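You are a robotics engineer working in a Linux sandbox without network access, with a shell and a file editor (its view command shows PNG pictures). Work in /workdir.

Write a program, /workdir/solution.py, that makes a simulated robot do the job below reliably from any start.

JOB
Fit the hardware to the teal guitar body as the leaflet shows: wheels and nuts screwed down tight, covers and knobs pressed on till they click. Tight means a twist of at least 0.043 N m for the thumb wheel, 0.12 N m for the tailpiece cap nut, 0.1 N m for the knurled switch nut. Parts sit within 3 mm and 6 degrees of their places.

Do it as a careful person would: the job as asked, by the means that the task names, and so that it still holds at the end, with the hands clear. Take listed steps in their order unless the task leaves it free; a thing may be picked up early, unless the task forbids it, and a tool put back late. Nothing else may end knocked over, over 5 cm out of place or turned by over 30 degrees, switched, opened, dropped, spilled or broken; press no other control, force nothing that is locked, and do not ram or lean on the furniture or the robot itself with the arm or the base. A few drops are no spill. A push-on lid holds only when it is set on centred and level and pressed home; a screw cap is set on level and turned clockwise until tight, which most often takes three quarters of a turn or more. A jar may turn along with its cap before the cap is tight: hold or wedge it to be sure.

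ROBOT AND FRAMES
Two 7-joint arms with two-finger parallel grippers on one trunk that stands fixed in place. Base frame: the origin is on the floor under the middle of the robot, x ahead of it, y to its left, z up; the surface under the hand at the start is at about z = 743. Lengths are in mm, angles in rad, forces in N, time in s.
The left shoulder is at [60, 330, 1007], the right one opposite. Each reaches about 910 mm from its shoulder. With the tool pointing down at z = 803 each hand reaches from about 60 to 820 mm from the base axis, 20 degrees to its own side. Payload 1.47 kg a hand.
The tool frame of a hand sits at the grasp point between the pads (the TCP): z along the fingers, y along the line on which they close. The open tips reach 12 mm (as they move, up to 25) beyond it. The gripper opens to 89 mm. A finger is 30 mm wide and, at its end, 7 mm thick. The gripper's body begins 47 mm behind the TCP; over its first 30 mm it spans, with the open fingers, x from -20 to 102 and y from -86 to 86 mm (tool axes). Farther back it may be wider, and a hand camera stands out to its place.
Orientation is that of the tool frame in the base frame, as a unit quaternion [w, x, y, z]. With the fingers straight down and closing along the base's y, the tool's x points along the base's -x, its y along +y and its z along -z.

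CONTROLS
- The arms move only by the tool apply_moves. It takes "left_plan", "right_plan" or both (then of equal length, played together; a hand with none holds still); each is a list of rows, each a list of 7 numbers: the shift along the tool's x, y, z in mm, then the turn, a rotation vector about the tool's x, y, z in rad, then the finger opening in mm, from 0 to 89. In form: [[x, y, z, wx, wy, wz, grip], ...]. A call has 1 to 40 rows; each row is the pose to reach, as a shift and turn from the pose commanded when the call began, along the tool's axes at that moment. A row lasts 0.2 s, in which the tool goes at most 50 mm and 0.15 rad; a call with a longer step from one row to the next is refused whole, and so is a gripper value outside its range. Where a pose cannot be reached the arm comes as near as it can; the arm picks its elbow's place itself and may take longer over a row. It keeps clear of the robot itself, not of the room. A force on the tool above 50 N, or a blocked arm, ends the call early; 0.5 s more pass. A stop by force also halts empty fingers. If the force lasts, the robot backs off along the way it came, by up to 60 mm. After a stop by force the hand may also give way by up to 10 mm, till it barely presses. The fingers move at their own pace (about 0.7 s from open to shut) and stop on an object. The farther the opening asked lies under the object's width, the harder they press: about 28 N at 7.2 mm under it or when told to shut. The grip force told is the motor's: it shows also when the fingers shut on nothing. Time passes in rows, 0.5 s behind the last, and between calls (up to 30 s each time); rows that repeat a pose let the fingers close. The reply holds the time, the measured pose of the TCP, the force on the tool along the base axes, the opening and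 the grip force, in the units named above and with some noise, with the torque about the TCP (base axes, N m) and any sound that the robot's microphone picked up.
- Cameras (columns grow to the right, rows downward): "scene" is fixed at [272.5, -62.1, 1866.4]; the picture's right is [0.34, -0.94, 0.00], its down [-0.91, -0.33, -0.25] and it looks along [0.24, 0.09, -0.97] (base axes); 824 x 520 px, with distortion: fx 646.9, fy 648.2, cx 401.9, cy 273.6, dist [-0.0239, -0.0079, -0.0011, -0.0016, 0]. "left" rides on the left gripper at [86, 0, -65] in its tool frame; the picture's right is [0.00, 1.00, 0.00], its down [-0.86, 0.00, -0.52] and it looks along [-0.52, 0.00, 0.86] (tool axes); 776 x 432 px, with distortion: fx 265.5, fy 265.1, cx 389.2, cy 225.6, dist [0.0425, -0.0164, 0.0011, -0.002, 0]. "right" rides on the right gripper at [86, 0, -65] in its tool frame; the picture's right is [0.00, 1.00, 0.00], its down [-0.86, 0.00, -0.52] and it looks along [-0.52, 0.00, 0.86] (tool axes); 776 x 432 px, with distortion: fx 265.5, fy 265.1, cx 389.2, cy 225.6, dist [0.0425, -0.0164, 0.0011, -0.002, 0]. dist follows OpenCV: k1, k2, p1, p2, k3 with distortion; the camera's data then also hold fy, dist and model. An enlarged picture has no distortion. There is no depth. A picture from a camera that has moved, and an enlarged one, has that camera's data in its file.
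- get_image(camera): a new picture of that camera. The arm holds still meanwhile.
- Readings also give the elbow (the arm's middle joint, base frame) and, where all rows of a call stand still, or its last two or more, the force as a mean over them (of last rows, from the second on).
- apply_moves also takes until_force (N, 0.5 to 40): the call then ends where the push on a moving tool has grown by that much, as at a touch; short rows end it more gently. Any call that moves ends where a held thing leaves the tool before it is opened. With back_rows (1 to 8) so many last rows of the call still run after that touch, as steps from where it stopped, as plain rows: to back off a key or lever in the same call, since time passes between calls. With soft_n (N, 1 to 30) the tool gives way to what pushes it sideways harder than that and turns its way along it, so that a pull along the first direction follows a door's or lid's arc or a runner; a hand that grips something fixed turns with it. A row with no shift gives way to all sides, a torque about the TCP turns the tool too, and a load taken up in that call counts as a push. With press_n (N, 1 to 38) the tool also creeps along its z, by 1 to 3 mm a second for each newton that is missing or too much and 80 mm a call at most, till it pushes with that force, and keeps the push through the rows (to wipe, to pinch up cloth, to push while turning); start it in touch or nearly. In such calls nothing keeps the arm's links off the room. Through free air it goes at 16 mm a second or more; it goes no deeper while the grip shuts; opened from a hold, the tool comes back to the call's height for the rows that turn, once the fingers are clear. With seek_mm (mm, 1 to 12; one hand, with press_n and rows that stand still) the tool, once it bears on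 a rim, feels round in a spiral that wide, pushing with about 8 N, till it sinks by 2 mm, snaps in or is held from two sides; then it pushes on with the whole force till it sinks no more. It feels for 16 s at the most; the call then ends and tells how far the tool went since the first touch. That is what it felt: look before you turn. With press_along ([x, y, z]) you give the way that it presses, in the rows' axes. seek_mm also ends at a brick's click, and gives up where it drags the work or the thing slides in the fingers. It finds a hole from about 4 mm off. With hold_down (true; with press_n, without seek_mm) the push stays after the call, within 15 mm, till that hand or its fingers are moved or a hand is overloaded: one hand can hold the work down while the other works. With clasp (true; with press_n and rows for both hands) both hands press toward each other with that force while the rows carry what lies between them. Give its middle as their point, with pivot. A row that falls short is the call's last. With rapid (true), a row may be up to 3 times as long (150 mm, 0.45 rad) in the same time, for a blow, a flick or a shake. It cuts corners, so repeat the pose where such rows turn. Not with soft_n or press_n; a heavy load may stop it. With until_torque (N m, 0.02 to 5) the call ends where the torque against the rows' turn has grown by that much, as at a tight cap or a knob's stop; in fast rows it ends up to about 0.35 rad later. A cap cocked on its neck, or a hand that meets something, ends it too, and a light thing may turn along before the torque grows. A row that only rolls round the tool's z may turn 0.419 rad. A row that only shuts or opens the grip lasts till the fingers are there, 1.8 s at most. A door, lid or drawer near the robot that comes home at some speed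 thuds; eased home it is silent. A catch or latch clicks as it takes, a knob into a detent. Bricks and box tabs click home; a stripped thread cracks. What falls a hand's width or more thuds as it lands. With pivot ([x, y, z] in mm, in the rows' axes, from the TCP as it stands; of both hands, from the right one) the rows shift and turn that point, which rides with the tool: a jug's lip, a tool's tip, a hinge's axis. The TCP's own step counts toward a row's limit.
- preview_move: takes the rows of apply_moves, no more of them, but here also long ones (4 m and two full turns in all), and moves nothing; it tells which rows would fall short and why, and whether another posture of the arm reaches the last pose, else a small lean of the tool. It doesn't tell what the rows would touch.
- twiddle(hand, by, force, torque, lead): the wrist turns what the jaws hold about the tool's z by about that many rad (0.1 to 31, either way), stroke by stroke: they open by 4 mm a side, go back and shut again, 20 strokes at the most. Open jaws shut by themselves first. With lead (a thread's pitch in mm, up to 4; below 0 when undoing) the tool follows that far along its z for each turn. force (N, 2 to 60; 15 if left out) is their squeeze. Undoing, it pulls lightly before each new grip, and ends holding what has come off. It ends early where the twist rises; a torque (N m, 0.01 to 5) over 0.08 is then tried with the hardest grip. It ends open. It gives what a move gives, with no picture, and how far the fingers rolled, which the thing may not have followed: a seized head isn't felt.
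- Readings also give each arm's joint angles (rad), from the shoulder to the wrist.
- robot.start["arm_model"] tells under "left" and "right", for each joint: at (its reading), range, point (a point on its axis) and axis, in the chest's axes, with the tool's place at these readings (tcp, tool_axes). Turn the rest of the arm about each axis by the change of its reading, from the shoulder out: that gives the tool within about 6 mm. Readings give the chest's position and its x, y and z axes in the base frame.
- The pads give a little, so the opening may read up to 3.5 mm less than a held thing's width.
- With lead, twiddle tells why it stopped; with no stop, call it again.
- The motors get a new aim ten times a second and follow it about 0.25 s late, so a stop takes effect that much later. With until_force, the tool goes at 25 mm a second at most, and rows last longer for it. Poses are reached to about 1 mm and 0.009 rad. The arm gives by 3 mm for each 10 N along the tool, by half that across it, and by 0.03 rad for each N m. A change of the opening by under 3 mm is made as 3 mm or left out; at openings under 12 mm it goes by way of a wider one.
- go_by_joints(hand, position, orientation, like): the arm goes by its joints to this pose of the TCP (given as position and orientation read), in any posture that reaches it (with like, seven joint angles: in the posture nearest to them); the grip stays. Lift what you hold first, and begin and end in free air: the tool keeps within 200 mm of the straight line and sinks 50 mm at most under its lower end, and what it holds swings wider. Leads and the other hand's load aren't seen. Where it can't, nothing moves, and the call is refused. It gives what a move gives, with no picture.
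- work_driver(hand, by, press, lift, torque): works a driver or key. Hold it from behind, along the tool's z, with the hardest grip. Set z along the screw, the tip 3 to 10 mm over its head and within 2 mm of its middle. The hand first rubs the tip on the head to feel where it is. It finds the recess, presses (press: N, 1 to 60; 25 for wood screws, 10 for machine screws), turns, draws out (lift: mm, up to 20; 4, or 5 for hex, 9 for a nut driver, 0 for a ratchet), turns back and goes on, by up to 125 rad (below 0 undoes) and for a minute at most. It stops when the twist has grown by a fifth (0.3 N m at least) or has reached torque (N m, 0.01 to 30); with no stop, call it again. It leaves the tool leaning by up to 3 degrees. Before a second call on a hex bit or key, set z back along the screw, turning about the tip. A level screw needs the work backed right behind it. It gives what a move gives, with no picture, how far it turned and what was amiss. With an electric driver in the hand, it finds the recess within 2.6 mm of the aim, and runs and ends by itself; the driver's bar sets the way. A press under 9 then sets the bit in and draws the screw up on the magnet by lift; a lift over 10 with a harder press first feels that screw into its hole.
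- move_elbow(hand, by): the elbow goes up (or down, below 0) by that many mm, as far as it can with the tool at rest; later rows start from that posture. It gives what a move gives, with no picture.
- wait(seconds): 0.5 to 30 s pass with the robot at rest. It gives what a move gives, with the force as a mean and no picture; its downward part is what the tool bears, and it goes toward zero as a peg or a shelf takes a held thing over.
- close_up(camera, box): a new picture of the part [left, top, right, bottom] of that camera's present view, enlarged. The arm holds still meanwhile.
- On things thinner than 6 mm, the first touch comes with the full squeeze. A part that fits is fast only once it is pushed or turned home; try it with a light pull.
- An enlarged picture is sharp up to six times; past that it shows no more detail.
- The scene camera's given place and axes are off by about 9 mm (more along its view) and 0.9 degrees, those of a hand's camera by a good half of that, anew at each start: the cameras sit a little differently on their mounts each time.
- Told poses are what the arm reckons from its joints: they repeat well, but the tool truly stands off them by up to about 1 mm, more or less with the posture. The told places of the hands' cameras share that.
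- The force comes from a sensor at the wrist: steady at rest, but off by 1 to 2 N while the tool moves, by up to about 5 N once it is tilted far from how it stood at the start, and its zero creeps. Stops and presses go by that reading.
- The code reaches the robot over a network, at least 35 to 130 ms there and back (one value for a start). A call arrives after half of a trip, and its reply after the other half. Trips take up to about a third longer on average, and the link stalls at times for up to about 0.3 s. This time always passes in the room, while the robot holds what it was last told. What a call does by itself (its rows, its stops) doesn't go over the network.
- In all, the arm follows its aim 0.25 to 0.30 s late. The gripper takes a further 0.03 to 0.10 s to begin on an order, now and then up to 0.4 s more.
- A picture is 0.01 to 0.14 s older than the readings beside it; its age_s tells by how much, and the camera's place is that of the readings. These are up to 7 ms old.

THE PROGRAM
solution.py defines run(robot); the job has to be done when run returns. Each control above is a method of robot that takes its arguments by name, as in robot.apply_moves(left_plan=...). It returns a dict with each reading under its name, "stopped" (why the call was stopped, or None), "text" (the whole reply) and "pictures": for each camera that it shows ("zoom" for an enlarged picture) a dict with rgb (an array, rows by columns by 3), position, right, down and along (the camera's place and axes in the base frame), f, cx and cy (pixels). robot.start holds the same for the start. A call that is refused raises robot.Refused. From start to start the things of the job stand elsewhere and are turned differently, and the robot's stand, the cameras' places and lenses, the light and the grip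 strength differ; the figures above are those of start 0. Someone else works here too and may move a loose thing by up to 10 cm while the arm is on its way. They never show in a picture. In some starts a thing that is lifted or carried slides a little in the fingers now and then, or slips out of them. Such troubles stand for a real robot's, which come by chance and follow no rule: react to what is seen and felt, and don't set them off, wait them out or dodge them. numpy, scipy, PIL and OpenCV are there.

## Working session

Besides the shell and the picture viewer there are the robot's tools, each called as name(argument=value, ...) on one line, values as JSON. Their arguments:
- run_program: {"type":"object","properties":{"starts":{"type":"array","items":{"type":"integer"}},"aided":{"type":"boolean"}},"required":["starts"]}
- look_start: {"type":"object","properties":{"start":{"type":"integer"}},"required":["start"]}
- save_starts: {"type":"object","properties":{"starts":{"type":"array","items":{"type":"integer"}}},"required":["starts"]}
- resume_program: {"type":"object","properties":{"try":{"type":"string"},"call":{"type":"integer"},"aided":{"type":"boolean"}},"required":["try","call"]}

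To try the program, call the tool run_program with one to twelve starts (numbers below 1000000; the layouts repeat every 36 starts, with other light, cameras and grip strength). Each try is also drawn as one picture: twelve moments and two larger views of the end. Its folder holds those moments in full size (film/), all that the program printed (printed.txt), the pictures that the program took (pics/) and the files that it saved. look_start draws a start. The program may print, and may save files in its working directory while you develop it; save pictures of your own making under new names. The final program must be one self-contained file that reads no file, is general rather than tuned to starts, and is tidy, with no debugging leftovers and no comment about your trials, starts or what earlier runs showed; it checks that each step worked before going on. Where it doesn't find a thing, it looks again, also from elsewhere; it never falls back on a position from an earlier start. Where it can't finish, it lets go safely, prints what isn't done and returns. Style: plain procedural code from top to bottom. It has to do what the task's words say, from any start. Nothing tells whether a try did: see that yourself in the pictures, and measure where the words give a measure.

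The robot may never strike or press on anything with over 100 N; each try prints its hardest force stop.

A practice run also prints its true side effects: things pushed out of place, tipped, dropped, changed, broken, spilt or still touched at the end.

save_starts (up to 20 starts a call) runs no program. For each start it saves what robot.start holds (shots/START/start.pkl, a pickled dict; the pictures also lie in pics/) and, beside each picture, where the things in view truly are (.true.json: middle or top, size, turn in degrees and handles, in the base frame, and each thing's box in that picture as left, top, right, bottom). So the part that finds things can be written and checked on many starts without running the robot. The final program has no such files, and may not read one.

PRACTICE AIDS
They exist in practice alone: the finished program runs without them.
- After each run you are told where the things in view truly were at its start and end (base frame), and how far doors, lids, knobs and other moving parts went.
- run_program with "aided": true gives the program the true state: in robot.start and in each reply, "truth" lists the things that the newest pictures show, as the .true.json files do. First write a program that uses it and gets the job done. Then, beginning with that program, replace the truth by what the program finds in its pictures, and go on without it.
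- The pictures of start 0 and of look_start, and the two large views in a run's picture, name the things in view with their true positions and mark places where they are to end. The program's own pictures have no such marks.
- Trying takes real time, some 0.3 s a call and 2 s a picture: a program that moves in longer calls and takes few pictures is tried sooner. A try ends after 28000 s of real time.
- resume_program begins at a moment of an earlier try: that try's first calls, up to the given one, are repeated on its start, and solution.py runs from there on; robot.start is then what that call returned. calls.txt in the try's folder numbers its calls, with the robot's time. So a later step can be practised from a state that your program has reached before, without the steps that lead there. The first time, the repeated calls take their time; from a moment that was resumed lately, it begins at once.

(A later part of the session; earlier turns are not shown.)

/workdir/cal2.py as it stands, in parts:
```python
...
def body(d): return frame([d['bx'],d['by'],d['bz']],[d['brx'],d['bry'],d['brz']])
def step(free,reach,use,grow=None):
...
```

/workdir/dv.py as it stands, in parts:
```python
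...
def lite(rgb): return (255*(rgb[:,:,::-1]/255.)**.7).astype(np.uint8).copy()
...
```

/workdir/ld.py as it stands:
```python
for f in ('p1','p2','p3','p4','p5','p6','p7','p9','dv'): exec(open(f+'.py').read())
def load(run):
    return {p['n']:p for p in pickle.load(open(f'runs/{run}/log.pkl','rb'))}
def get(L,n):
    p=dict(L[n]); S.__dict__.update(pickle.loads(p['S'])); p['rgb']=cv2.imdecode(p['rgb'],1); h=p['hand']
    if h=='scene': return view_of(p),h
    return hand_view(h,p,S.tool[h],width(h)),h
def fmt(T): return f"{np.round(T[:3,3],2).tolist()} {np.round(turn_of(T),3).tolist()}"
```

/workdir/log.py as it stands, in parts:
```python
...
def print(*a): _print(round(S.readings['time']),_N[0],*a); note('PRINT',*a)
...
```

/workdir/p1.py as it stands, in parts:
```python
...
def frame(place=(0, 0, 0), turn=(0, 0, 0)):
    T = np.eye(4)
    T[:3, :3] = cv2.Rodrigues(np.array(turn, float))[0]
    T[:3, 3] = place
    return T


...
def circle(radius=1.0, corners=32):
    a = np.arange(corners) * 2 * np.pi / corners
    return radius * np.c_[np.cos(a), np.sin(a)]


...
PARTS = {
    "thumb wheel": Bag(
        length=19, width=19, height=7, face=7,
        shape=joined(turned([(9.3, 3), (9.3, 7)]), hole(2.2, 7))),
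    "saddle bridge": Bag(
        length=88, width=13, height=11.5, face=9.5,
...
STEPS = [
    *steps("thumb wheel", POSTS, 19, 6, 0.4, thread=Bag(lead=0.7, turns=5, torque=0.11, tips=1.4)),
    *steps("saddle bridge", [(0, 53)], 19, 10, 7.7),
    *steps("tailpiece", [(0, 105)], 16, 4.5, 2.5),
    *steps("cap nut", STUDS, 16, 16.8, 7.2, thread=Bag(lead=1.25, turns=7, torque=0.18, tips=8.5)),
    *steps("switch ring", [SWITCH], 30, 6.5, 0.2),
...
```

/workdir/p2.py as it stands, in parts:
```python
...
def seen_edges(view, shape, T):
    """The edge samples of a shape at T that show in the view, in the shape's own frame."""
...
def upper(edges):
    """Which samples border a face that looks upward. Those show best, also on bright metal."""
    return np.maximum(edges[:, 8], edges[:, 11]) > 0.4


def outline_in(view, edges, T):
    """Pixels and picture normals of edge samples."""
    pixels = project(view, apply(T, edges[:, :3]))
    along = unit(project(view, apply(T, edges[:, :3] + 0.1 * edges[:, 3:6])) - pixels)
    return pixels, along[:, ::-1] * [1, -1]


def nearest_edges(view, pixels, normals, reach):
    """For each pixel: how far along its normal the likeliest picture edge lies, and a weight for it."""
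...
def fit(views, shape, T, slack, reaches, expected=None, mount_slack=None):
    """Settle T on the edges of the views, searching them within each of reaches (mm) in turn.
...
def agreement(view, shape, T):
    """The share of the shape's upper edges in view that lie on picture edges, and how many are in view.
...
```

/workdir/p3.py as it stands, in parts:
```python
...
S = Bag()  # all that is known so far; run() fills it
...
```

run_program(starts=[0,1,3,4,5,6,7,8,9,10,11,12], aided=true)

```text
start 0: the program ran to its end; ended at 763 s after 687 calls; force stops 0; side effects: none; picture: runs/027_start0/film.png
truly, at the start (base frame, mm): saddle bridge middle [675.0, 356.0, 746.0], turned -106.0 degrees; tailpiece middle [629.0, 266.0, 746.0], turned -143.0 degrees; switch ring middle [543.0, 283.0, 756.0], turned -97.0 degrees; soapbar pickup middle [354.0, -321.0, 751.0], turned -94.0 degrees; soapbar pickup middle [491.0, -335.0, 751.0], turned -102.0 degrees; knurled switch nut middle [537.0, 233.0, 756.0], turned -97.0 degrees; soapbar cover middle [556.0, 380.0, 747.0], turned -77.0 degrees; thumb wheel middle [697.0, 200.0, 743.0], turned 56.0 degrees; tailpiece cap nut middle [391.0, 240.0, 747.0], turned 170.0 degrees; soapbar cover middle [678.0, -356.0, 747.0], turned -79.0 degrees; thumb wheel middle [297.0, -65.0, 743.0], turned -63.0 degrees; tailpiece cap nut middle [759.0, 183.0, 747.0], turned 177.0 degrees; gold knob middle [434.0, 370.0, 747.0], turned 65.0 degrees; black knob middle [383.0, 291.0, 747.0], turned -74.0 degrees; gold knob middle [333.0, 271.0, 747.0], turned -149.0 degrees; black knob middle [322.0, 335.0, 747.0], turned 23.0 degrees
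truly, at the end (base frame, mm): saddle bridge middle [489.0, -17.0, 799.0], turned -90.0 degrees; tailpiece middle [491.0, 35.0, 794.0], turned -90.0 degrees; switch ring middle [543.0, 283.0, 756.0], turned -97.0 degrees; soapbar pickup middle [354.0, -321.0, 751.0], turned -94.0 degrees; soapbar pickup middle [491.0, -335.0, 751.0], turned -102.0 degrees; knurled switch nut middle [537.0, 233.0, 756.0], turned -97.0 degrees; soapbar cover middle [556.0, 380.0, 747.0], turned -77.0 degrees; thumb wheel middle [527.0, -17.0, 789.0], turned 27.0 degrees; tailpiece cap nut middle [391.0, 240.0, 747.0], turned 170.0 degrees; soapbar cover middle [678.0, -356.0, 747.0], turned -79.0 degrees; thumb wheel middle [453.0, -17.0, 789.0], turned -20.0 degrees; tailpiece cap nut middle [759.0, 183.0, 747.0], turned 177.0 degrees; gold knob middle [434.0, 370.0, 747.0], turned 65.0 degrees; black knob middle [383.0, 291.0, 747.0], turned -74.0 degrees; gold knob middle [333.0, 271.0, 747.0], turned -149.0 degrees; black knob middle [322.0, 335.0, 747.0], turned 23.0 degrees
595 402 the tailpiece is not on its seat
614 427 the tailpiece is not where it was
628 452 the tailpiece is not where it was
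642 477 the tailpiece is not where it was
656 503 the tailpiece is not where it was
671 527 the tailpiece is not where it was
686 556 the tailpiece is not where it was
701 584 the tailpiece is not where it was
715 608 the tailpiece is not where it was
730 635 the tailpiece is not where it was
744 660 the tailpiece is not where it was
759 686 the tailpiece is not where it was
759 686 Stopped: the tailpiece could not be fitted. Not fitted: tailpiece, cap nut, cap nut, switch ring, switch nut, pickup, pickup, cover, cover, black knob, gold knob, black knob, gold knob.

start 1: the program ran to its end; ended at 1845 s after 817 calls; force stops 0; side effects: none; picture: runs/027_start1/film.png
truly, at the start (base frame, mm): saddle bridge middle [382.0, 366.0, 746.0], turned 10.0 degrees; tailpiece middle [577.0, 226.0, 746.0], turned -5.0 degrees; switch ring middle [512.0, 256.0, 756.0], turned -82.0 degrees; soapbar pickup middle [332.0, -380.0, 751.0], turned 37.0 degrees; soapbar pickup middle [586.0, -388.0, 751.0], turned 154.0 degrees; knurled switch nut middle [519.0, 207.0, 756.0], turned -82.0 degrees; soapbar cover middle [692.0, 272.0, 747.0], turned -101.0 degrees; thumb wheel middle [353.0, 276.0, 743.0], turned -175.0 degrees; tailpiece cap nut middle [503.0, 317.0, 747.0], turned -177.0 degrees; soapbar cover middle [719.0, -367.0, 747.0], turned -172.0 degrees; thumb wheel middle [485.0, 179.0, 751.0], turned -24.0 degrees; tailpiece cap nut middle [297.0, -111.0, 747.0], turned -57.0 degrees; gold knob middle [584.0, 330.0, 747.0], turned 155.0 degrees; black knob middle [683.0, 63.0, 747.0], turned -156.0 degrees; gold knob middle [326.0, 197.0, 747.0], turned -152.0 degrees; black knob middle [300.0, 250.0, 747.0], turned 11.0 degrees
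truly, at the end (base frame, mm): saddle bridge middle [490.0, -68.0, 799.0], turned -90.0 degrees; tailpiece middle [491.0, -16.0, 794.0], turned -90.0 degrees; switch ring middle [572.0, -215.0, 786.0], turned -111.0 degrees; soapbar pickup middle [490.0, -210.0, 786.0], turned 90.0 degrees; soapbar pickup middle [490.0, -121.0, 786.0], turned 90.0 degrees; knurled switch nut middle [572.0, -215.0, 790.0], turned -123.0 degrees; soapbar cover middle [490.0, -121.0, 793.0], turned -90.0 degrees; thumb wheel middle [453.0, -68.0, 789.0], turned 153.0 degrees; tailpiece cap nut middle [531.0, -16.0, 800.0], turned 139.0 degrees; soapbar cover middle [490.0, -210.0, 793.0], turned -90.0 degrees; thumb wheel middle [527.0, -68.0, 789.0], turned -82.0 degrees; tailpiece cap nut middle [449.0, -15.0, 800.0], turned -70.0 degrees; gold knob middle [385.0, -70.0, 794.0], turned 90.0 degrees; black knob middle [418.0, 66.0, 794.0], turned 107.0 degrees; gold knob middle [383.0, 28.0, 794.0], turned -165.0 degrees; black knob middle [372.0, -21.0, 794.0], turned -10.0 degrees
185 139 the thumb wheel is not where it was
185 139 no hand can get at the thumb wheel
369 203 the thumb wheel is not where it was
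398 227 the thumb wheel is not where it was
426 250 the thumb wheel is not where it was
451 274 no hand can get at the thumb wheel
1039 456 the cap nut is not tight yet
1398 536 the switch nut is not tight yet
1839 816 All the hardware is fitted.

start 3: the program ran to its end; ended at 1436 s after 689 calls; force stops 0; side effects: none; picture: runs/027_start3/film.png
truly, at the start (base frame, mm): saddle bridge middle [635.0, 209.0, 746.0], turned 9.0 degrees; tailpiece middle [656.0, 323.0, 746.0], turned -21.0 degrees; switch ring middle [577.0, 238.0, 756.0], turned -85.0 degrees; soapbar pickup middle [423.0, -389.0, 751.0], turned -81.0 degrees; soapbar pickup middle [542.0, -389.0, 751.0], turned -92.0 degrees; knurled switch nut middle [582.0, 188.0, 756.0], turned -85.0 degrees; soapbar cover middle [691.0, 209.0, 747.0], turned -12.0 degrees; thumb wheel middle [401.0, 190.0, 743.0], turned -116.0 degrees; tailpiece cap nut middle [351.0, 166.0, 747.0], turned -108.0 degrees; soapbar cover middle [766.0, -402.0, 747.0], turned -65.0 degrees; thumb wheel middle [448.0, 195.0, 743.0], turned 124.0 degrees; tailpiece cap nut middle [400.0, 242.0, 747.0], turned -99.0 degrees; gold knob middle [481.0, 306.0, 747.0], turned 147.0 degrees; black knob middle [356.0, 261.0, 747.0], turned 58.0 degrees; gold knob middle [541.0, 329.0, 747.0], turned -26.0 degrees; black knob middle [368.0, 321.0, 747.0], turned 141.0 degrees
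truly, at the end (base frame, mm): saddle bridge middle [539.0, -68.0, 799.0], turned -90.0 degrees; tailpiece middle [541.0, -15.0, 794.0], turned -90.0 degrees; switch ring middle [622.0, -214.0, 786.0], turned -115.0 degrees; soapbar pickup middle [540.0, -120.0, 786.0], turned -90.0 degrees; soapbar pickup middle [540.0, -211.0, 786.0], turned -90.0 degrees; knurled switch nut middle [622.0, -214.0, 790.0], turned -124.0 degrees; soapbar cover middle [540.0, -211.0, 793.0], turned -90.0 degrees; thumb wheel middle [503.0, -67.0, 789.0], turned -142.0 degrees; tailpiece cap nut middle [499.0, -15.0, 800.0], turned -159.0 degrees; soapbar cover middle [540.0, -120.0, 793.0], turned -90.0 degrees; thumb wheel middle [577.0, -67.0, 789.0], turned 110.0 degrees; tailpiece cap nut middle [581.0, -15.0, 800.0], turned -140.0 degrees; gold knob middle [435.0, -70.0, 794.0], turned 98.0 degrees; black knob middle [422.0, -21.0, 794.0], turned 41.0 degrees; gold knob middle [433.0, 28.0, 794.0], turned -74.0 degrees; black knob middle [468.0, 66.0, 794.0], turned 106.0 degrees
547 290 the cap nut is not where it was
1432 688 All the hardware is fitted.

start 4: the program ran to its end; ended at 1525 s after 725 calls; force stops 0; side effects: none; picture: runs/027_start4/film.png
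truly, at the start (base frame, mm): saddle bridge middle [729.0, 242.0, 746.0], turned -158.0 degrees; tailpiece middle [446.0, 340.0, 746.0], turned 93.0 degrees; switch ring middle [571.0, 237.0, 756.0], turned -90.0 degrees; soapbar pickup middle [388.0, -395.0, 751.0], turned 126.0 degrees; soapbar pickup middle [543.0, -378.0, 751.0], turned -98.0 degrees; knurled switch nut middle [571.0, 187.0, 756.0], turned -90.0 degrees; soapbar cover middle [645.0, 373.0, 747.0], turned 1.0 degrees; thumb wheel middle [508.0, 143.0, 743.0], turned -97.0 degrees; tailpiece cap nut middle [439.0, 188.0, 747.0], turned -117.0 degrees; soapbar cover middle [673.0, -394.0, 747.0], turned -58.0 degrees; thumb wheel middle [677.0, 197.0, 743.0], turned -143.0 degrees; tailpiece cap nut middle [441.0, 381.0, 747.0], turned 47.0 degrees; gold knob middle [438.0, 291.0, 747.0], turned 130.0 degrees; black knob middle [347.0, -41.0, 747.0], turned 18.0 degrees; gold knob middle [393.0, 217.0, 747.0], turned 144.0 degrees; black knob middle [373.0, 285.0, 747.0], turned -150.0 degrees
truly, at the end (base frame, mm): saddle bridge middle [540.0, -67.0, 799.0], turned -90.0 degrees; tailpiece middle [540.0, -15.0, 794.0], turned 90.0 degrees; switch ring middle [621.0, -214.0, 786.0], turned -120.0 degrees; soapbar pickup middle [540.0, -120.0, 786.0], turned 90.0 degrees; soapbar pickup middle [540.0, -211.0, 786.0], turned -90.0 degrees; knurled switch nut middle [622.0, -214.0, 790.0], turned -128.0 degrees; soapbar cover middle [540.0, -211.0, 793.0], turned -90.0 degrees; thumb wheel middle [503.0, -67.0, 789.0], turned -156.0 degrees; tailpiece cap nut middle [581.0, -15.0, 800.0], turned -158.0 degrees; soapbar cover middle [540.0, -120.0, 793.0], turned -90.0 degrees; thumb wheel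 middle [577.0, -67.0, 789.0], turned -171.0 degrees; tailpiece cap nut middle [499.0, -15.0, 800.0], turned -9.0 degrees; gold knob middle [433.0, 28.0, 794.0], turned 101.0 degrees; black knob middle [468.0, 66.0, 794.0], turned 18.0 degrees; gold knob middle [435.0, -70.0, 794.0], turned 106.0 degrees; black knob middle [422.0, -21.0, 794.0], turned -164.0 degrees
863 385 the cap nut is not tight yet
1522 724 All the hardware is fitted.

start 5: the program ran to its end; ended at 1606 s after 799 calls; force stops 0; side effects: none; picture: runs/027_start5/film.png
truly, at the start (base frame, mm): saddle bridge middle [634.0, 266.0, 746.0], turned -27.0 degrees; tailpiece middle [521.0, 404.0, 746.0], turned -24.0 degrees; switch ring middle [561.0, 286.0, 756.0], turned -89.0 degrees; soapbar pickup middle [425.0, -328.0, 751.0], turned 76.0 degrees; soapbar pickup middle [531.0, -331.0, 751.0], turned -91.0 degrees; knurled switch nut middle [562.0, 236.0, 756.0], turned -89.0 degrees; soapbar cover middle [749.0, 257.0, 747.0], turned 132.0 degrees; thumb wheel middle [390.0, 226.0, 743.0], turned -127.0 degrees; tailpiece cap nut middle [677.0, 345.0, 747.0], turned -37.0 degrees; soapbar cover middle [642.0, -339.0, 747.0], turned -117.0 degrees; thumb wheel middle [379.0, 267.0, 743.0], turned 22.0 degrees; tailpiece cap nut middle [772.0, 178.0, 747.0], turned 39.0 degrees; gold knob middle [429.0, 285.0, 747.0], turned 22.0 degrees; black knob middle [446.0, 360.0, 747.0], turned 63.0 degrees; gold knob middle [374.0, 345.0, 747.0], turned -156.0 degrees; black knob middle [652.0, 411.0, 747.0], turned -122.0 degrees
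truly, at the end (base frame, mm): saddle bridge middle [540.0, -17.0, 799.0], turned -90.0 degrees; tailpiece middle [540.0, 35.0, 794.0], turned -90.0 degrees; switch ring middle [622.0, -165.0, 786.0], turned -122.0 degrees; soapbar pickup middle [540.0, -161.0, 786.0], turned 90.0 degrees; soapbar pickup middle [540.0, -70.0, 786.0], turned -90.0 degrees; knurled switch nut middle [622.0, -164.0, 790.0], turned -107.0 degrees; soapbar cover middle [540.0, -161.0, 793.0], turned 90.0 degrees; thumb wheel middle [577.0, -17.0, 789.0], turned 94.0 degrees; tailpiece cap nut middle [499.0, 35.0, 800.0], turned -93.0 degrees; soapbar cover middle [540.0, -70.0, 793.0], turned -90.0 degrees; thumb wheel middle [503.0, -17.0, 789.0], turned -23.0 degrees; tailpiece cap nut middle [581.0, 35.0, 800.0], turned 20.0 degrees; gold knob middle [433.0, 78.0, 794.0], turned -2.0 degrees; black knob middle [468.0, 116.0, 794.0], turned 31.0 degrees; gold knob middle [435.0, -20.0, 794.0], turned 152.0 degrees; black knob middle [422.0, 29.0, 794.0], turned -167.0 degrees
366 212 the right hand was stopped on its way: stopped in row 12 (right hand): the held thing left the tool; the commanded pose is now the measured one
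367 213 the thumb wheel has slipped out of the fingers
587 326 the cap nut is not where it was
1001 498 the cap nut is not tight yet
1601 798 All the hardware is fitted.

start 6: the program ran to its end; ended at 814 s after 796 calls; force stops 0; side effects: none; picture: runs/027_start6/film.png
truly, at the start (base frame, mm): saddle bridge middle [594.0, 247.0, 746.0], turned 164.0 degrees; tailpiece middle [398.0, 377.0, 746.0], turned 105.0 degrees; switch ring middle [470.0, 232.0, 756.0], turned -94.0 degrees; soapbar pickup middle [287.0, -392.0, 751.0], turned -107.0 degrees; soapbar pickup middle [416.0, -379.0, 751.0], turned -5.0 degrees; knurled switch nut middle [466.0, 182.0, 756.0], turned -94.0 degrees; soapbar cover middle [728.0, 149.0, 747.0], turned 110.0 degrees; thumb wheel middle [534.0, 205.0, 743.0], turned 126.0 degrees; tailpiece cap nut middle [379.0, 196.0, 755.0], turned -132.0 degrees; soapbar cover middle [501.0, -390.0, 747.0], turned -115.0 degrees; thumb wheel middle [534.0, 304.0, 743.0], turned 13.0 degrees; tailpiece cap nut middle [528.0, 156.0, 747.0], turned -62.0 degrees; gold knob middle [273.0, 281.0, 747.0], turned -58.0 degrees; black knob middle [264.0, 183.0, 747.0], turned -103.0 degrees; gold knob middle [318.0, 164.0, 747.0], turned -90.0 degrees; black knob middle [615.0, 172.0, 747.0], turned -7.0 degrees
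truly, at the end (base frame, mm): saddle bridge middle [439.0, -67.0, 799.0], turned 90.0 degrees; tailpiece middle [440.0, -15.0, 794.0], turned 90.0 degrees; switch ring middle [470.0, 232.0, 756.0], turned -94.0 degrees; soapbar pickup middle [287.0, -392.0, 751.0], turned -107.0 degrees; soapbar pickup middle [416.0, -379.0, 751.0], turned -5.0 degrees; knurled switch nut middle [466.0, 182.0, 756.0], turned -94.0 degrees; soapbar cover middle [728.0, 149.0, 747.0], turned 110.0 degrees; thumb wheel middle [477.0, -67.0, 789.0], turned -170.0 degrees; tailpiece cap nut middle [379.0, 196.0, 755.0], turned -132.0 degrees; soapbar cover middle [501.0, -390.0, 747.0], turned -115.0 degrees; thumb wheel middle [403.0, -67.0, 789.0], turned -32.0 degrees; tailpiece cap nut middle [528.0, 156.0, 747.0], turned -62.0 degrees; gold knob middle [273.0, 281.0, 747.0], turned -58.0 degrees; black knob middle [264.0, 183.0, 747.0], turned -103.0 degrees; gold knob middle [318.0, 164.0, 747.0], turned -90.0 degrees; black knob middle [615.0, 172.0, 747.0], turned -7.0 degrees
337 202 the thumb wheel is not where it was
555 304 the tailpiece is not on its seat
575 335 the tailpiece is not where it was
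601 390 the tailpiece is not where it was
626 441 the tailpiece is not where it was
653 493 the tailpiece is not where it was
680 548 the tailpiece is not where it was
708 604 the tailpiece is not where it was
724 633 the tailpiece is not where it was
749 683 the tailpiece is not where it was
764 712 the tailpiece is not where it was
779 741 the tailpiece is not where it was
810 795 the tailpiece is not where it was
810 795 Stopped: the tailpiece could not be fitted. Not fitted: tailpiece, cap nut, cap nut, switch ring, switch nut, pickup, pickup, cover, cover, black knob, gold knob, black knob, gold knob.

start 7: the program ran to its end; ended at 1506 s after 679 calls; force stops 0; side effects: none; picture: runs/027_start7/film.png
truly, at the start (base frame, mm): saddle bridge middle [591.0, 282.0, 746.0], turned -1.0 degrees; tailpiece middle [608.0, 378.0, 746.0], turned -88.0 degrees; switch ring middle [509.0, 286.0, 756.0], turned -85.0 degrees; soapbar pickup middle [373.0, -347.0, 751.0], turned -73.0 degrees; soapbar pickup middle [480.0, -346.0, 751.0], turned -85.0 degrees; knurled switch nut middle [513.0, 236.0, 756.0], turned -85.0 degrees; soapbar cover middle [758.0, 221.0, 747.0], turned 42.0 degrees; thumb wheel middle [313.0, 358.0, 743.0], turned -98.0 degrees; tailpiece cap nut middle [373.0, 363.0, 747.0], turned -71.0 degrees; soapbar cover middle [623.0, -336.0, 747.0], turned -83.0 degrees; thumb wheel middle [421.0, 292.0, 751.0], turned -51.0 degrees; tailpiece cap nut middle [346.0, 310.0, 747.0], turned 41.0 degrees; gold knob middle [426.0, 378.0, 747.0], turned 21.0 degrees; black knob middle [297.0, 64.0, 747.0], turned -147.0 degrees; gold knob middle [374.0, 223.0, 747.0], turned -74.0 degrees; black knob middle [323.0,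 252.0, 747.0], turned 123.0 degrees
truly, at the end (base frame, mm): saddle bridge middle [490.0, -17.0, 799.0], turned -90.0 degrees; tailpiece middle [491.0, 35.0, 794.0], turned -90.0 degrees; switch ring middle [572.0, -164.0, 786.0], turned -117.0 degrees; soapbar pickup middle [490.0, -160.0, 786.0], turned -90.0 degrees; soapbar pickup middle [490.0, -69.0, 786.0], turned -90.0 degrees; knurled switch nut middle [572.0, -164.0, 790.0], turned -108.0 degrees; soapbar cover middle [490.0, -160.0, 793.0], turned -90.0 degrees; thumb wheel middle [453.0, -17.0, 789.0], turned -143.0 degrees; tailpiece cap nut middle [531.0, 35.0, 800.0], turned -130.0 degrees; soapbar cover middle [490.0, -69.0, 793.0], turned -90.0 degrees; thumb wheel middle [527.0, -17.0, 789.0], turned -19.0 degrees; tailpiece cap nut middle [449.0, 35.0, 800.0], turned 12.0 degrees; gold knob middle [383.0, 78.0, 794.0], turned -29.0 degrees; black knob middle [372.0, 29.0, 794.0], turned -116.0 degrees; gold knob middle [385.0, -20.0, 794.0], turned -88.0 degrees; black knob middle [418.0, 116.0, 794.0], turned 109.0 degrees
1193 427 the pickup is not where it was
1502 678 All the hardware is fitted.

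start 8: the program ran to its end; ended at 1198 s after 982 calls; force stops 0; side effects: none; picture: runs/027_start8/film.png
truly, at the start (base frame, mm): saddle bridge middle [559.0, 375.0, 746.0], turned 103.0 degrees; tailpiece middle [756.0, 163.0, 746.0], turned 23.0 degrees; switch ring middle [520.0, 229.0, 756.0], turned -91.0 degrees; soapbar pickup middle [363.0, -413.0, 751.0], turned 100.0 degrees; soapbar pickup middle [498.0, -394.0, 751.0], turned 140.0 degrees; knurled switch nut middle [519.0, 179.0, 756.0], turned -91.0 degrees; soapbar cover middle [676.0, 204.0, 747.0], turned -173.0 degrees; thumb wheel middle [468.0, 224.0, 752.0], turned -12.0 degrees; tailpiece cap nut middle [373.0, 271.0, 747.0], turned 173.0 degrees; soapbar cover middle [676.0, -377.0, 747.0], turned 78.0 degrees; thumb wheel middle [331.0, 299.0, 743.0], turned 172.0 degrees; tailpiece cap nut middle [396.0, 372.0, 747.0], turned -66.0 degrees; gold knob middle [328.0, 185.0, 747.0], turned 86.0 degrees; black knob middle [377.0, 230.0, 747.0], turned 69.0 degrees; gold knob middle [458.0, 351.0, 747.0], turned 20.0 degrees; black knob middle [684.0, 298.0, 747.0], turned -58.0 degrees
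truly, at the end (base frame, mm): saddle bridge middle [490.0, -68.0, 799.0], turned 90.0 degrees; tailpiece middle [491.0, -16.0, 794.0], turned -90.0 degrees; switch ring middle [520.0, 229.0, 756.0], turned -91.0 degrees; soapbar pickup middle [363.0, -413.0, 751.0], turned 100.0 degrees; soapbar pickup middle [498.0, -394.0, 751.0], turned 140.0 degrees; knurled switch nut middle [519.0, 179.0, 756.0], turned -91.0 degrees; soapbar cover middle [676.0, 204.0, 747.0], turned -173.0 degrees; thumb wheel middle [527.0, -67.0, 789.0], turned -9.0 degrees; tailpiece cap nut middle [535.0, 52.0, 792.0], turned -36.0 degrees; thumb wheel middle [453.0, -67.0, 789.0], turned 143.0 degrees; tailpiece cap nut middle [448.0, 3.0, 792.0], turned -116.0 degrees; gold knob middle [328.0, 185.0, 747.0], turned 86.0 degrees; black knob middle [377.0, 230.0, 747.0], turned 69.0 degrees; gold knob middle [458.0, 351.0, 747.0], turned 20.0 degrees; black knob middle [684.0, 298.0, 747.0], turned -58.0 degrees
499 252 no hand can get at the tailpiece
558 302 the right hand was stopped on its way: stopped in row 5 (right hand): the held thing left the tool; the commanded pose is now the measured one
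558 303 the cap nut has slipped out of the fingers
580 317 the left hand was stopped on its way: stopped in row 15 (left hand): the held thing left the tool; the commanded pose is now the measured one
580 318 the cap nut has slipped out of the fingers
590 344 no hand can get at the cap nut
661 411 the cap nut does not go on
738 491 the cap nut does not go on
791 551 the cap nut does not go on
869 632 the cap nut does not go on
918 689 the cap nut does not go on
992 766 the cap nut does not go on
1055 834 the cap nut does not go on
1134 916 the cap nut does not go on
1184 974 the cap nut does not go on
1184 974 Stopped: the cap nut could not be fitted. Not fitted: cap nut, cap nut, switch ring, switch nut, pickup, pickup, cover, cover, black knob, gold knob, black knob, gold knob.

start 9: the program ran to its end; ended at 1488 s after 712 calls; force stops 0; side effects: none; picture: runs/027_start9/film.png
truly, at the start (base frame, mm): saddle bridge middle [636.0, 358.0, 746.0], turned 180.0 degrees; tailpiece middle [694.0, 247.0, 746.0], turned 12.0 degrees; switch ring middle [521.0, 337.0, 756.0], turned -90.0 degrees; soapbar pickup middle [362.0, -293.0, 751.0], turned -99.0 degrees; soapbar pickup middle [476.0, -286.0, 751.0], turned -164.0 degrees; knurled switch nut middle [521.0, 287.0, 756.0], turned -90.0 degrees; soapbar cover middle [786.0, 390.0, 747.0], turned 41.0 degrees; thumb wheel middle [326.0, 272.0, 743.0], turned -66.0 degrees; tailpiece cap nut middle [551.0, 429.0, 747.0], turned 0.0 degrees; soapbar cover middle [651.0, -275.0, 747.0], turned -93.0 degrees; thumb wheel middle [699.0, 97.0, 743.0], turned 151.0 degrees; tailpiece cap nut middle [393.0, 308.0, 747.0], turned -127.0 degrees; gold knob middle [583.0, 383.0, 747.0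], turned -54.0 degrees; black knob middle [424.0, 398.0, 747.0], turned -95.0 degrees; gold knob middle [376.0, 405.0, 747.0], turned -105.0 degrees; black knob middle [481.0, 435.0, 747.0], turned -162.0 degrees
truly, at the end (base frame, mm): saddle bridge middle [490.0, 34.0, 799.0], turned 90.0 degrees; tailpiece middle [491.0, 86.0, 794.0], turned -90.0 degrees; switch ring middle [572.0, -114.0, 786.0], turned -123.0 degrees; soapbar pickup middle [491.0, -19.0, 786.0], turned -90.0 degrees; soapbar pickup middle [491.0, -110.0, 786.0], turned -90.0 degrees; knurled switch nut middle [572.0, -114.0, 790.0], turned -134.0 degrees; soapbar cover middle [491.0, -110.0, 793.0], turned 90.0 degrees; thumb wheel middle [527.0, 33.0, 789.0], turned -68.0 degrees; tailpiece cap nut middle [532.0, 85.0, 800.0], turned -38.0 degrees; soapbar cover middle [491.0, -19.0, 793.0], turned -90.0 degrees; thumb wheel middle [453.0, 33.0, 789.0], turned 100.0 degrees; tailpiece cap nut middle [450.0, 85.0, 800.0], turned -167.0 degrees; gold knob middle [385.0, 31.0, 794.0], turned 176.0 degrees; black knob middle [419.0, 166.0, 794.0], turned -110.0 degrees; gold knob middle [384.0, 129.0, 794.0], turned -152.0 degrees; black knob middle [373.0, 80.0, 794.0], turned 151.0 degrees
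693 318 the cap nut is not tight yet
1342 577 the left hand was stopped on its way: stopped in row 4 (left hand): the held thing left the tool; the commanded pose is now the measured one
1343 578 the gold knob has slipped out of the fingers
1484 711 All the hardware is fitted.

start 10: the program ran to its end; ended at 1427 s after 641 calls; force stops 0; side effects: none; picture: runs/027_start10/film.png
truly, at the start (base frame, mm): saddle bridge middle [623.0, 263.0, 746.0], turned 1.0 degrees; tailpiece middle [668.0, 253.0, 746.0], turned 0.0 degrees; switch ring middle [521.0, 287.0, 756.0], turned -90.0 degrees; soapbar pickup middle [341.0, -347.0, 751.0], turned 180.0 degrees; soapbar pickup middle [455.0, -341.0, 751.0], turned -116.0 degrees; knurled switch nut middle [521.0, 237.0, 756.0], turned -90.0 degrees; soapbar cover middle [821.0, 198.0, 747.0], turned 87.0 degrees; thumb wheel middle [680.0, 14.0, 743.0], turned -47.0 degrees; tailpiece cap nut middle [388.0, 229.0, 747.0], turned -102.0 degrees; soapbar cover middle [572.0, -343.0, 747.0], turned -124.0 degrees; thumb wheel middle [732.0, 353.0, 743.0], turned -118.0 degrees; tailpiece cap nut middle [596.0, 359.0, 747.0], turned -108.0 degrees; gold knob middle [502.0, 402.0, 747.0], turned -105.0 degrees; black knob middle [336.0, 227.0, 747.0], turned -149.0 degrees; gold knob middle [481.0, 346.0, 747.0], turned 21.0 degrees; black knob middle [385.0, 394.0, 747.0], turned -55.0 degrees
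truly, at the end (base frame, mm): saddle bridge middle [490.0, -18.0, 799.0], turned -90.0 degrees; tailpiece middle [491.0, 34.0, 794.0], turned -90.0 degrees; switch ring middle [572.0, -164.0, 786.0], turned -133.0 degrees; soapbar pickup middle [490.0, -161.0, 786.0], turned -90.0 degrees; soapbar pickup middle [490.0, -70.0, 786.0], turned -90.0 degrees; knurled switch nut middle [572.0, -164.0, 790.0], turned -129.0 degrees; soapbar cover middle [490.0, -161.0, 793.0], turned 90.0 degrees; thumb wheel middle [527.0, -17.0, 789.0], turned -17.0 degrees; tailpiece cap nut middle [449.0, 35.0, 800.0], turned -129.0 degrees; soapbar cover middle [490.0, -70.0, 793.0], turned -90.0 degrees; thumb wheel middle [453.0, -17.0, 789.0], turned -162.0 degrees; tailpiece cap nut middle [531.0, 35.0, 800.0], turned -166.0 degrees; gold knob middle [385.0, -20.0, 794.0], turned -165.0 degrees; black knob middle [372.0, 29.0, 794.0], turned -164.0 degrees; gold knob middle [383.0, 78.0, 794.0], turned 6.0 degrees; black knob middle [418.0, 116.0, 794.0], turned -90.0 degrees
1422 640 All the hardware is fitted.

start 11: the program ran to its end; ended at 1729 s after 848 calls; force stops 0; side effects: none; picture: runs/027_start11/film.png
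truly, at the start (base frame, mm): saddle bridge middle [631.0, 236.0, 746.0], turned 169.0 degrees; tailpiece middle [556.0, 232.0, 746.0], turned 20.0 degrees; switch ring middle [459.0, 242.0, 756.0], turned -102.0 degrees; soapbar pickup middle [312.0, -381.0, 751.0], turned 79.0 degrees; soapbar pickup middle [418.0, -397.0, 751.0], turned -131.0 degrees; knurled switch nut middle [449.0, 193.0, 756.0], turned -102.0 degrees; soapbar cover middle [644.0, 125.0, 747.0], turned -173.0 degrees; thumb wheel middle [393.0, 353.0, 743.0], turned 16.0 degrees; tailpiece cap nut middle [434.0, 148.0, 747.0], turned 92.0 degrees; soapbar cover middle [726.0, -347.0, 747.0], turned 62.0 degrees; thumb wheel middle [244.0, -82.0, 743.0], turned 81.0 degrees; tailpiece cap nut middle [749.0, 194.0, 747.0], turned -8.0 degrees; gold knob middle [340.0, 352.0, 747.0], turned 69.0 degrees; black knob middle [244.0, 71.0, 747.0], turned 114.0 degrees; gold knob middle [569.0, 363.0, 747.0], turned 74.0 degrees; black knob middle [308.0, 252.0, 747.0], turned 133.0 degrees
truly, at the end (base frame, mm): saddle bridge middle [438.0, -68.0, 799.0], turned 89.0 degrees; tailpiece middle [439.0, -17.0, 794.0], turned 89.0 degrees; switch ring middle [518.0, -216.0, 786.0], turned -164.0 degrees; soapbar pickup middle [438.0, -122.0, 786.0], turned 89.0 degrees; soapbar pickup middle [437.0, -212.0, 786.0], turned -91.0 degrees; knurled switch nut middle [518.0, -217.0, 790.0], turned -150.0 degrees; soapbar cover middle [437.0, -212.0, 793.0], turned -91.0 degrees; thumb wheel middle [401.0, -68.0, 789.0], turned -44.0 degrees; tailpiece cap nut middle [480.0, -17.0, 800.0], turned 34.0 degrees; soapbar cover middle [438.0, -122.0, 793.0], turned 89.0 degrees; thumb wheel middle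 [475.0, -69.0, 789.0], turned 111.0 degrees; tailpiece cap nut middle [398.0, -16.0, 800.0], turned -143.0 degrees; gold knob middle [333.0, -70.0, 794.0], turned -43.0 degrees; black knob middle [321.0, -21.0, 794.0], turned 102.0 degrees; gold knob middle [332.0, 28.0, 794.0], turned 13.0 degrees; black knob middle [368.0, 66.0, 794.0], turned 131.0 degrees
1142 416 the switch nut is not tight yet
1326 521 the pickup does not go on
1382 571 the pickup is not home
1390 578 the pickup is not home
1398 585 the pickup is not home
1405 592 the pickup is not home
1413 599 the pickup is not home
1421 607 the pickup is not home
1429 614 the pickup is not home
1440 623 the pickup is not where it was
1723 847 All the hardware is fitted.

start 12: the program ran to its end; ended at 1564 s after 726 calls; force stops 0; side effects: none; picture: runs/027_start12/film.png
truly, at the start (base frame, mm): saddle bridge middle [684.0, 314.0, 746.0], turned -73.0 degrees; tailpiece middle [584.0, 226.0, 746.0], turned 6.0 degrees; switch ring middle [498.0, 251.0, 756.0], turned -88.0 degrees; soapbar pickup middle [295.0, -377.0, 751.0], turned -86.0 degrees; soapbar pickup middle [405.0, -377.0, 751.0], turned -88.0 degrees; knurled switch nut middle [499.0, 201.0, 756.0], turned -88.0 degrees; soapbar cover middle [708.0, 162.0, 747.0], turned -119.0 degrees; thumb wheel middle [359.0, 182.0, 743.0], turned 94.0 degrees; tailpiece cap nut middle [645.0, -50.0, 747.0], turned 33.0 degrees; soapbar cover middle [608.0, -383.0, 747.0], turned -57.0 degrees; thumb wheel middle [505.0, 141.0, 743.0], turned 53.0 degrees; tailpiece cap nut middle [328.0, 145.0, 747.0], turned 93.0 degrees; gold knob middle [348.0, 237.0, 747.0], turned -169.0 degrees; black knob middle [280.0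, 239.0, 747.0], turned 116.0 degrees; gold knob middle [384.0, 345.0, 747.0], turned 152.0 degrees; black knob middle [316.0, 186.0, 747.0], turned 86.0 degrees
truly, at the end (base frame, mm): saddle bridge middle [438.0, -67.0, 799.0], turned -90.0 degrees; tailpiece middle [440.0, -15.0, 794.0], turned -90.0 degrees; switch ring middle [521.0, -215.0, 786.0], turned -118.0 degrees; soapbar pickup middle [439.0, -210.0, 786.0], turned -90.0 degrees; soapbar pickup middle [440.0, -120.0, 786.0], turned -90.0 degrees; knurled switch nut middle [521.0, -215.0, 790.0], turned -129.0 degrees; soapbar cover middle [439.0, -210.0, 793.0], turned -90.0 degrees; thumb wheel middle [402.0, -67.0, 789.0], turned 121.0 degrees; tailpiece cap nut middle [480.0, -15.0, 800.0], turned -9.0 degrees; soapbar cover middle [440.0, -120.0, 793.0], turned -90.0 degrees; thumb wheel middle [476.0, -67.0, 789.0], turned 42.0 degrees; tailpiece cap nut middle [398.0, -15.0, 800.0], turned 36.0 degrees; gold knob middle [334.0, -70.0, 794.0], turned 170.0 degrees; black knob middle [368.0, 66.0, 794.0], turned 83.0 degrees; gold knob middle [333.0, 28.0, 794.0], turned 90.0 degrees; black knob middle [321.0, -21.0, 794.0], turned 71.0 degrees
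992 369 the cap nut is not tight yet
1266 474 the pickup is not where it was
1561 725 All the hardware is fitted.
```

```bash
cd /workdir; cat > st.py <<'E'
import re,glob,sys,numpy as np,collections
D=collections.defaultdict(list)
for f in sorted(glob.glob(f'runs/{sys.argv[1]}_start*/trace.txt')):
    lines=open(f).read().split('\n'); last=None
    for l in lines:
        m=re.match(r'   > inspect (.*) share ([\d.]+) (None|\[.*?\] \[.*?\])',l)
        if m: last=m
        if (l.startswith('CHECKPOINT') or 'All the hardware' in l) and last and last[3]!='None':
            p,t=[eval(x) for x in re.findall(r'\[.*?\]',last[3])]; D[last[1].replace('gold ','').replace('black ','')].append((float(last[2]),p[2],np.hypot(*t[:2]))); last=None
for k,v in D.items():
    v=np.array(v); print(f'{k:14s} n={len(v)} share min {v[:,0].min():.2f} mean {v[:,0].mean():.2f} | z {v[:,1].min():.2f} {v[:,1].mean():.2f} {v[:,1].max():.2f} | tilt mean {v[:,2].mean():.3f} max {v[:,2].max():.3f}')
E
python3 st.py 027; grep -h -B1 "not tight yet" runs/027_start*/trace.txt | grep -v PRINT | cut -c1-100 | head -3; for s in 1 4 5 9 11 12; do grep -B3 "not tight yet" runs/027_start$s/trace.txt | grep twiddle | sed -E 's/ hd .* gap -?[0-9]+//' | cut -c1-260; done
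```

```text
thumb wheel    n=24 share min 0.81 mean 0.86 | z 0.38 0.57 0.72 | tilt mean 0.009 max 0.017
saddle bridge  n=12 share min 0.60 mean 0.65 | z 7.12 7.79 8.97 | tilt mean 0.031 max 0.068
tailpiece      n=10 share min 0.51 mean 0.59 | z 1.89 2.80 4.45 | tilt mean 0.019 max 0.030
cap nut        n=18 share min 0.83 mean 0.97 | z 7.89 8.24 8.44 | tilt mean 0.017 max 0.050
switch ring    n=9 share min 0.71 mean 0.76 | z -0.50 0.13 0.80 | tilt mean 0.012 max 0.020
switch nut     n=9 share min 0.71 mean 0.80 | z 1.67 1.93 2.45 | tilt mean 0.009 max 0.017
pickup         n=18 share min 0.76 mean 0.96 | z -9.53 -9.20 -8.53 | tilt mean 0.013 max 0.031
cover          n=18 share min 0.70 mean 0.77 | z 0.27 0.69 1.18 | tilt mean 0.029 max 0.067
knob           n=36 share min 0.84 mean 0.95 | z 1.76 2.46 3.22 | tilt mean 0.010 max 0.023
456 1038.7 apply_m r rise<screw [531.7, -15.1, 869.6] F [-0.1, 1.3, 0.0] M [-0.18, -0.02, 0.01] w 24
--
536 1398.5 apply_m r rise<screw [572.1, -215.4, 856.4] F [0.9, 1.2, -0.2] M [-0.19, 0.13, -0.01] w 2
455 1037.0 twiddle r screw [531.3, -15.4, 834.8] F [0.1, 1.1, 1.2] M [-0.19, 0.03, 0.01] w 0.0 fingers rolled: 3.142 | strokes: 2 | stopped: the grip shut on nothing
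534 1391.1 twiddle r screw [572.4, -215.6, 821.7] F [0.6, 0.7, -0.3] M [-0.1, 0.09, 0.02] w 13.1 fingers rolled: 6.283 | strokes: 3
384 861.0 twiddle r screw [582.2, -14.5, 836.3] F [0.6, 0.9, 1.5] M [-0.14, 0.16, 0.02] w 0.0 fingers rolled: 0.0 | strokes: 0 | stopped: the grip shut on nothing
497 999.5 twiddle r screw [580.3, 35.3, 834.9] F [0.2, 0.9, -0.1] M [-0.14, 0.04, 0.02] w 0.0 fingers rolled: 5.253 | strokes: 3 | stopped: the grip shut on nothing
317 691.3 twiddle r screw [450.4, 85.6, 831.6] F [-0.2, 0.3, 0.9] M [-0.05, -0.04, 0.0] w 0.0 fingers rolled: 5.463 | strokes: 3 | stopped: the grip shut on nothing
415 1140.6 twiddle r screw [523.0, -215.2, 820.8] F [1.9, 0.6, 2.0] M [0.02, -0.17, -0.05] w 6.9 fingers rolled: 3.491 | strokes: 2 | stopped: the grip shut on nothing
368 989.9 twiddle r screw [480.4, -14.6, 832.0] F [0.0, 0.2, 0.9] M [-0.05, -0.01, -0.03] w 0.0 fingers rolled: 5.603 | strokes: 7 | stopped: the grip shut on nothing
```

```bash
cd /workdir && tw(){ ./tr $1 $2 $3 175 | grep -E "twiddle|inspect .* share|lower|PRINT" | sed -E 's/fingers rolled/rolled/; s/stopped: the twist at the wrist rose to the torque asked for/TIGHT/'; }; tw 027_start1 436 468; echo; tw 027_start1 512 550; echo; tw 027_start4 378 388; echo; tw 027_start11 408 422
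```

```text
437 925.9 l lower [531.0,-15.2,829.7] F [0.1,-0.4,0.9] w 16.8 r4 TOUCH
438 927.2 l lower [531.0,-15.1,829.7] F [0.7,-0.4,0.7] w 16.8 r3 TOUCH
   > inspect cap nut share 0.98 [41.05,104.87,15.74] [0.005,0.006,0.0] TRUTH [('ap nut',[531.0,-15.0,808.0],117.0,0,[800.0,815.0])]
448 944.8 r lower [531.8,-15.5,834.5] F [-0.2,1.2,-0.1] w 24.3 
449 964.1 twiddle r screw [532.3,-15.8,833.6] F [-0.3,0.8,0.0] w 25.6 rolled: 6.283 | strokes: 3
451 988.4 twiddle r screw [531.9,-16.0,832.9] F [-0.2,1.1,0.1] w 25.6 rolled: 6.283 | strokes: 3
453 1012.6 twiddle r screw [532.0,-16.0,831.8] F [-0.1,0.9,0.1] w 25.6 rolled: 6.283 | strokes: 3
455 1037.0 twiddle r screw [531.3,-15.4,834.8] F [0.1,1.1,1.2] w 0.0 rolled: 3.142 | strokes: 2 | stopped: the grip shut on nothing
PRINT the cap nut is not tight yet
   > inspect cap nut share 0.97 [41.04,104.9,11.26] [-0.0,0.004,-0.0] TRUTH [('ap nut',[531.0,-15.0,803.0],-69.0,0,[796.0,811.0])]
461 1044.3 r lower [531.8,-15.5,829.7] F [-0.2,1.2,-0.3] w 24.8 
462 1063.6 twiddle r screw [532.0,-16.0,828.4] F [0.2,0.9,-0.2] w 25.6 rolled: 6.283 | strokes: 3
464 1088.2 twiddle r screw [531.6,-16.0,827.4] F [0.0,1.1,0.0] w 25.6 rolled: 6.283 | strokes: 3
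466 1117.8 twiddle r screw [531.7,-15.9,827.1] F [-0.2,0.8,0.0] w 25.6 rolled: 2.321 | strokes: 4 | TIGHT

   > inspect switch nut share 0.76 [82.03,-94.04,8.08] [0.009,0.01,0.0] TRUTH [('ch nut',[572.0,-214.0,795.0],-145.0,0,[792.0,798.0])]
519 1189.4 r lower [571.6,-215.6,818.9] F [0.4,0.9,0.4] w 27.2 
520 1208.0 twiddle r screw [571.9,-215.4,818.9] F [0.4,0.9,0.0] w 29.1 rolled: 6.283 | strokes: 3
522 1232.7 twiddle r screw [572.1,-215.5,818.8] F [0.2,1.0,0.3] w 29.1 rolled: 6.283 | strokes: 3
524 1257.7 twiddle r screw [572.1,-215.4,817.6] F [0.0,0.9,0.2] w 28.5 rolled: 6.283 | strokes: 3
526 1282.6 twiddle r screw [571.5,-215.4,821.2] F [0.3,1.0,0.3] w 13.1 rolled: 6.283 | strokes: 3
528 1316.2 twiddle r screw [572.3,-215.9,820.9] F [0.5,0.7,-0.2] w 13.1 rolled: 6.283 | strokes: 5
530 1341.2 twiddle r screw [572.7,-215.8,820.8] F [0.3,0.7,-0.4] w 13.1 rolled: 6.283 | strokes: 3
532 1366.8 twiddle r screw [571.2,-215.5,820.9] F [0.4,1.0,-0.2] w 13.1 rolled: 6.283 | strokes: 3
534 1391.1 twiddle r screw [572.4,-215.6,821.7] F [0.6,0.7,-0.3] w 13.1 rolled: 6.283 | strokes: 3
PRINT the switch nut is not tight yet
   > inspect switch nut share 0.76 [82.0,-94.09,4.96] [0.009,0.007,-0.0] TRUTH [('ch nut',[572.0,-215.0,792.0],-125.0,0,[789.0,795.0])]
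542 1405.0 r lower [572.2,-215.6,816.4] F [0.7,0.5,0.0] w 27.2 
543 1424.3 twiddle r screw [572.0,-215.8,816.1] F [0.6,1.0,-0.1] w 29.1 rolled: 6.283 | strokes: 3
545 1448.9 twiddle r screw [572.4,-215.9,815.1] F [0.6,1.1,-0.1] w 28.5 rolled: 6.283 | strokes: 3
547 1473.2 twiddle r screw [572.3,-215.9,814.4] F [0.4,0.8,0.0] w 28.5 rolled: 6.283 | strokes: 3
549 1490.7 twiddle r screw [572.0,-215.5,813.8] F [0.6,1.0,0.1] w 28.5 rolled: 0.017 | strokes: 2 | TIGHT

378 805.5 twiddle r screw [581.6,-15.2,834.6] F [1.3,0.7,0.1] w 25.6 rolled: 6.283 | strokes: 3
380 829.4 twiddle r screw [582.2,-14.9,833.7] F [0.9,0.7,0.3] w 25.6 rolled: 6.283 | strokes: 3
382 853.7 twiddle r screw [581.7,-15.0,832.7] F [1.1,0.8,0.2] w 25.6 rolled: 6.283 | strokes: 3
384 861.0 twiddle r screw [582.2,-14.5,836.3] F [0.6,0.9,1.5] w 0.0 rolled: 0.0 | strokes: 0 | stopped: the grip shut on nothing
PRINT the cap nut is not tight yet
   > inspect cap nut share 0.95 [41.07,104.86,11.86] [0.009,0.019,-0.0] TRUTH [('ap nut',[581.0,-15.0,804.0],-176.0,0,[797.0,811.0])]

408 1044.3 r lower [520.0,-215.5,818.8] F [-0.7,0.1,0.2] w 26.5 
409 1063.9 twiddle r screw [521.5,-214.7,818.1] F [-0.7,0.4,-0.3] w 28.8 rolled: 6.283 | strokes: 3
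411 1089.3 twiddle r screw [520.9,-214.9,817.7] F [-0.6,0.1,0.2] w 28.3 rolled: 6.283 | strokes: 3
413 1114.7 twiddle r screw [521.6,-215.0,818.1] F [-0.8,0.4,0.4] w 28.3 rolled: 6.283 | strokes: 3
415 1140.6 twiddle r screw [523.0,-215.2,820.8] F [1.9,0.6,2.0] w 6.9 rolled: 3.491 | strokes: 2 | stopped: the grip shut on nothing
PRINT the switch nut is not tight yet
   > inspect switch nut share 0.68 [82.06,-94.16,4.83] [0.013,0.015,-0.0] TRUTH [('ch nut',[518.0,-216.0,792.0],-28.0,0,[789.0,795.0])]
```

```bash
cd /workdir && cat > t13.py <<'E'
exec(open('ld.py').read())
def marked(v,shape,T):
    e=seen_edges(v,shape,T); up=upper(e); px,nm=outline_in(v,e,T); tol=max(1.0,0.25*v.f/norm(v.camera[:3,3]-T[:3,3])); off,w=nearest_edges(v,px,nm,1.5*tol+1); met=w*(abs(off)<tol)
    img=lite(v.rgb)
    for u,m,k in zip(px,met,up): cv2.circle(img,(int(u[0]*8),int(u[1]*8)),12 if k else 6,(0,255,0) if m>.5 else (0,0,255),-1,cv2.LINE_AA,3)
    return img
if __name__=='__main__':
  ims=[]
  for run in sys.argv[2:]:
    L=load(run); step=STEPS[int(sys.argv[1])]
    for n,p in L.items():
        if p['tag'].startswith('look<inspect'):
            v,h=get(L,n)
            if len(S.fitted)==int(sys.argv[1]):
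                size=PARTS[step.kind]; T=fit([v], size.shape, S.body@frame((*step.at,step.home)), (0.15, 0.15, 2, 0.03, 0.03, .02), (1.2, 1, 0.8, 0.6, 0.5, 0.4))
                print(run,n,h,agreement(v,size.shape,T),fmt(inv(S.body)@T)); ims.append(marked(v,size.shape,T)); break
  cv2.imwrite('tmp/a.png',np.vstack([np.hstack(ims[i:i+2]) for i in range(0,len(ims),2)]))
E
python3 t13.py 3 027_start0 027_start6 027_start3 027_start9
```

```text
027_start0 402 left (0.48185789582606764, 150) [-0.01, 104.85, 2.94] [0.02, -0.015, -0.005]
027_start6 304 left (0.4337673056543678, 152) [-0.03, 104.92, 3.22] [0.011, -0.001, 0.005]
027_start3 285 left (0.49170550152609405, 150) [0.01, 104.92, 2.42] [0.009, -0.006, -0.002]
027_start9 277 left (0.624777501998693, 152) [0.01, 105.09, 2.39] [-0.013, 0.004, -0.0]
```

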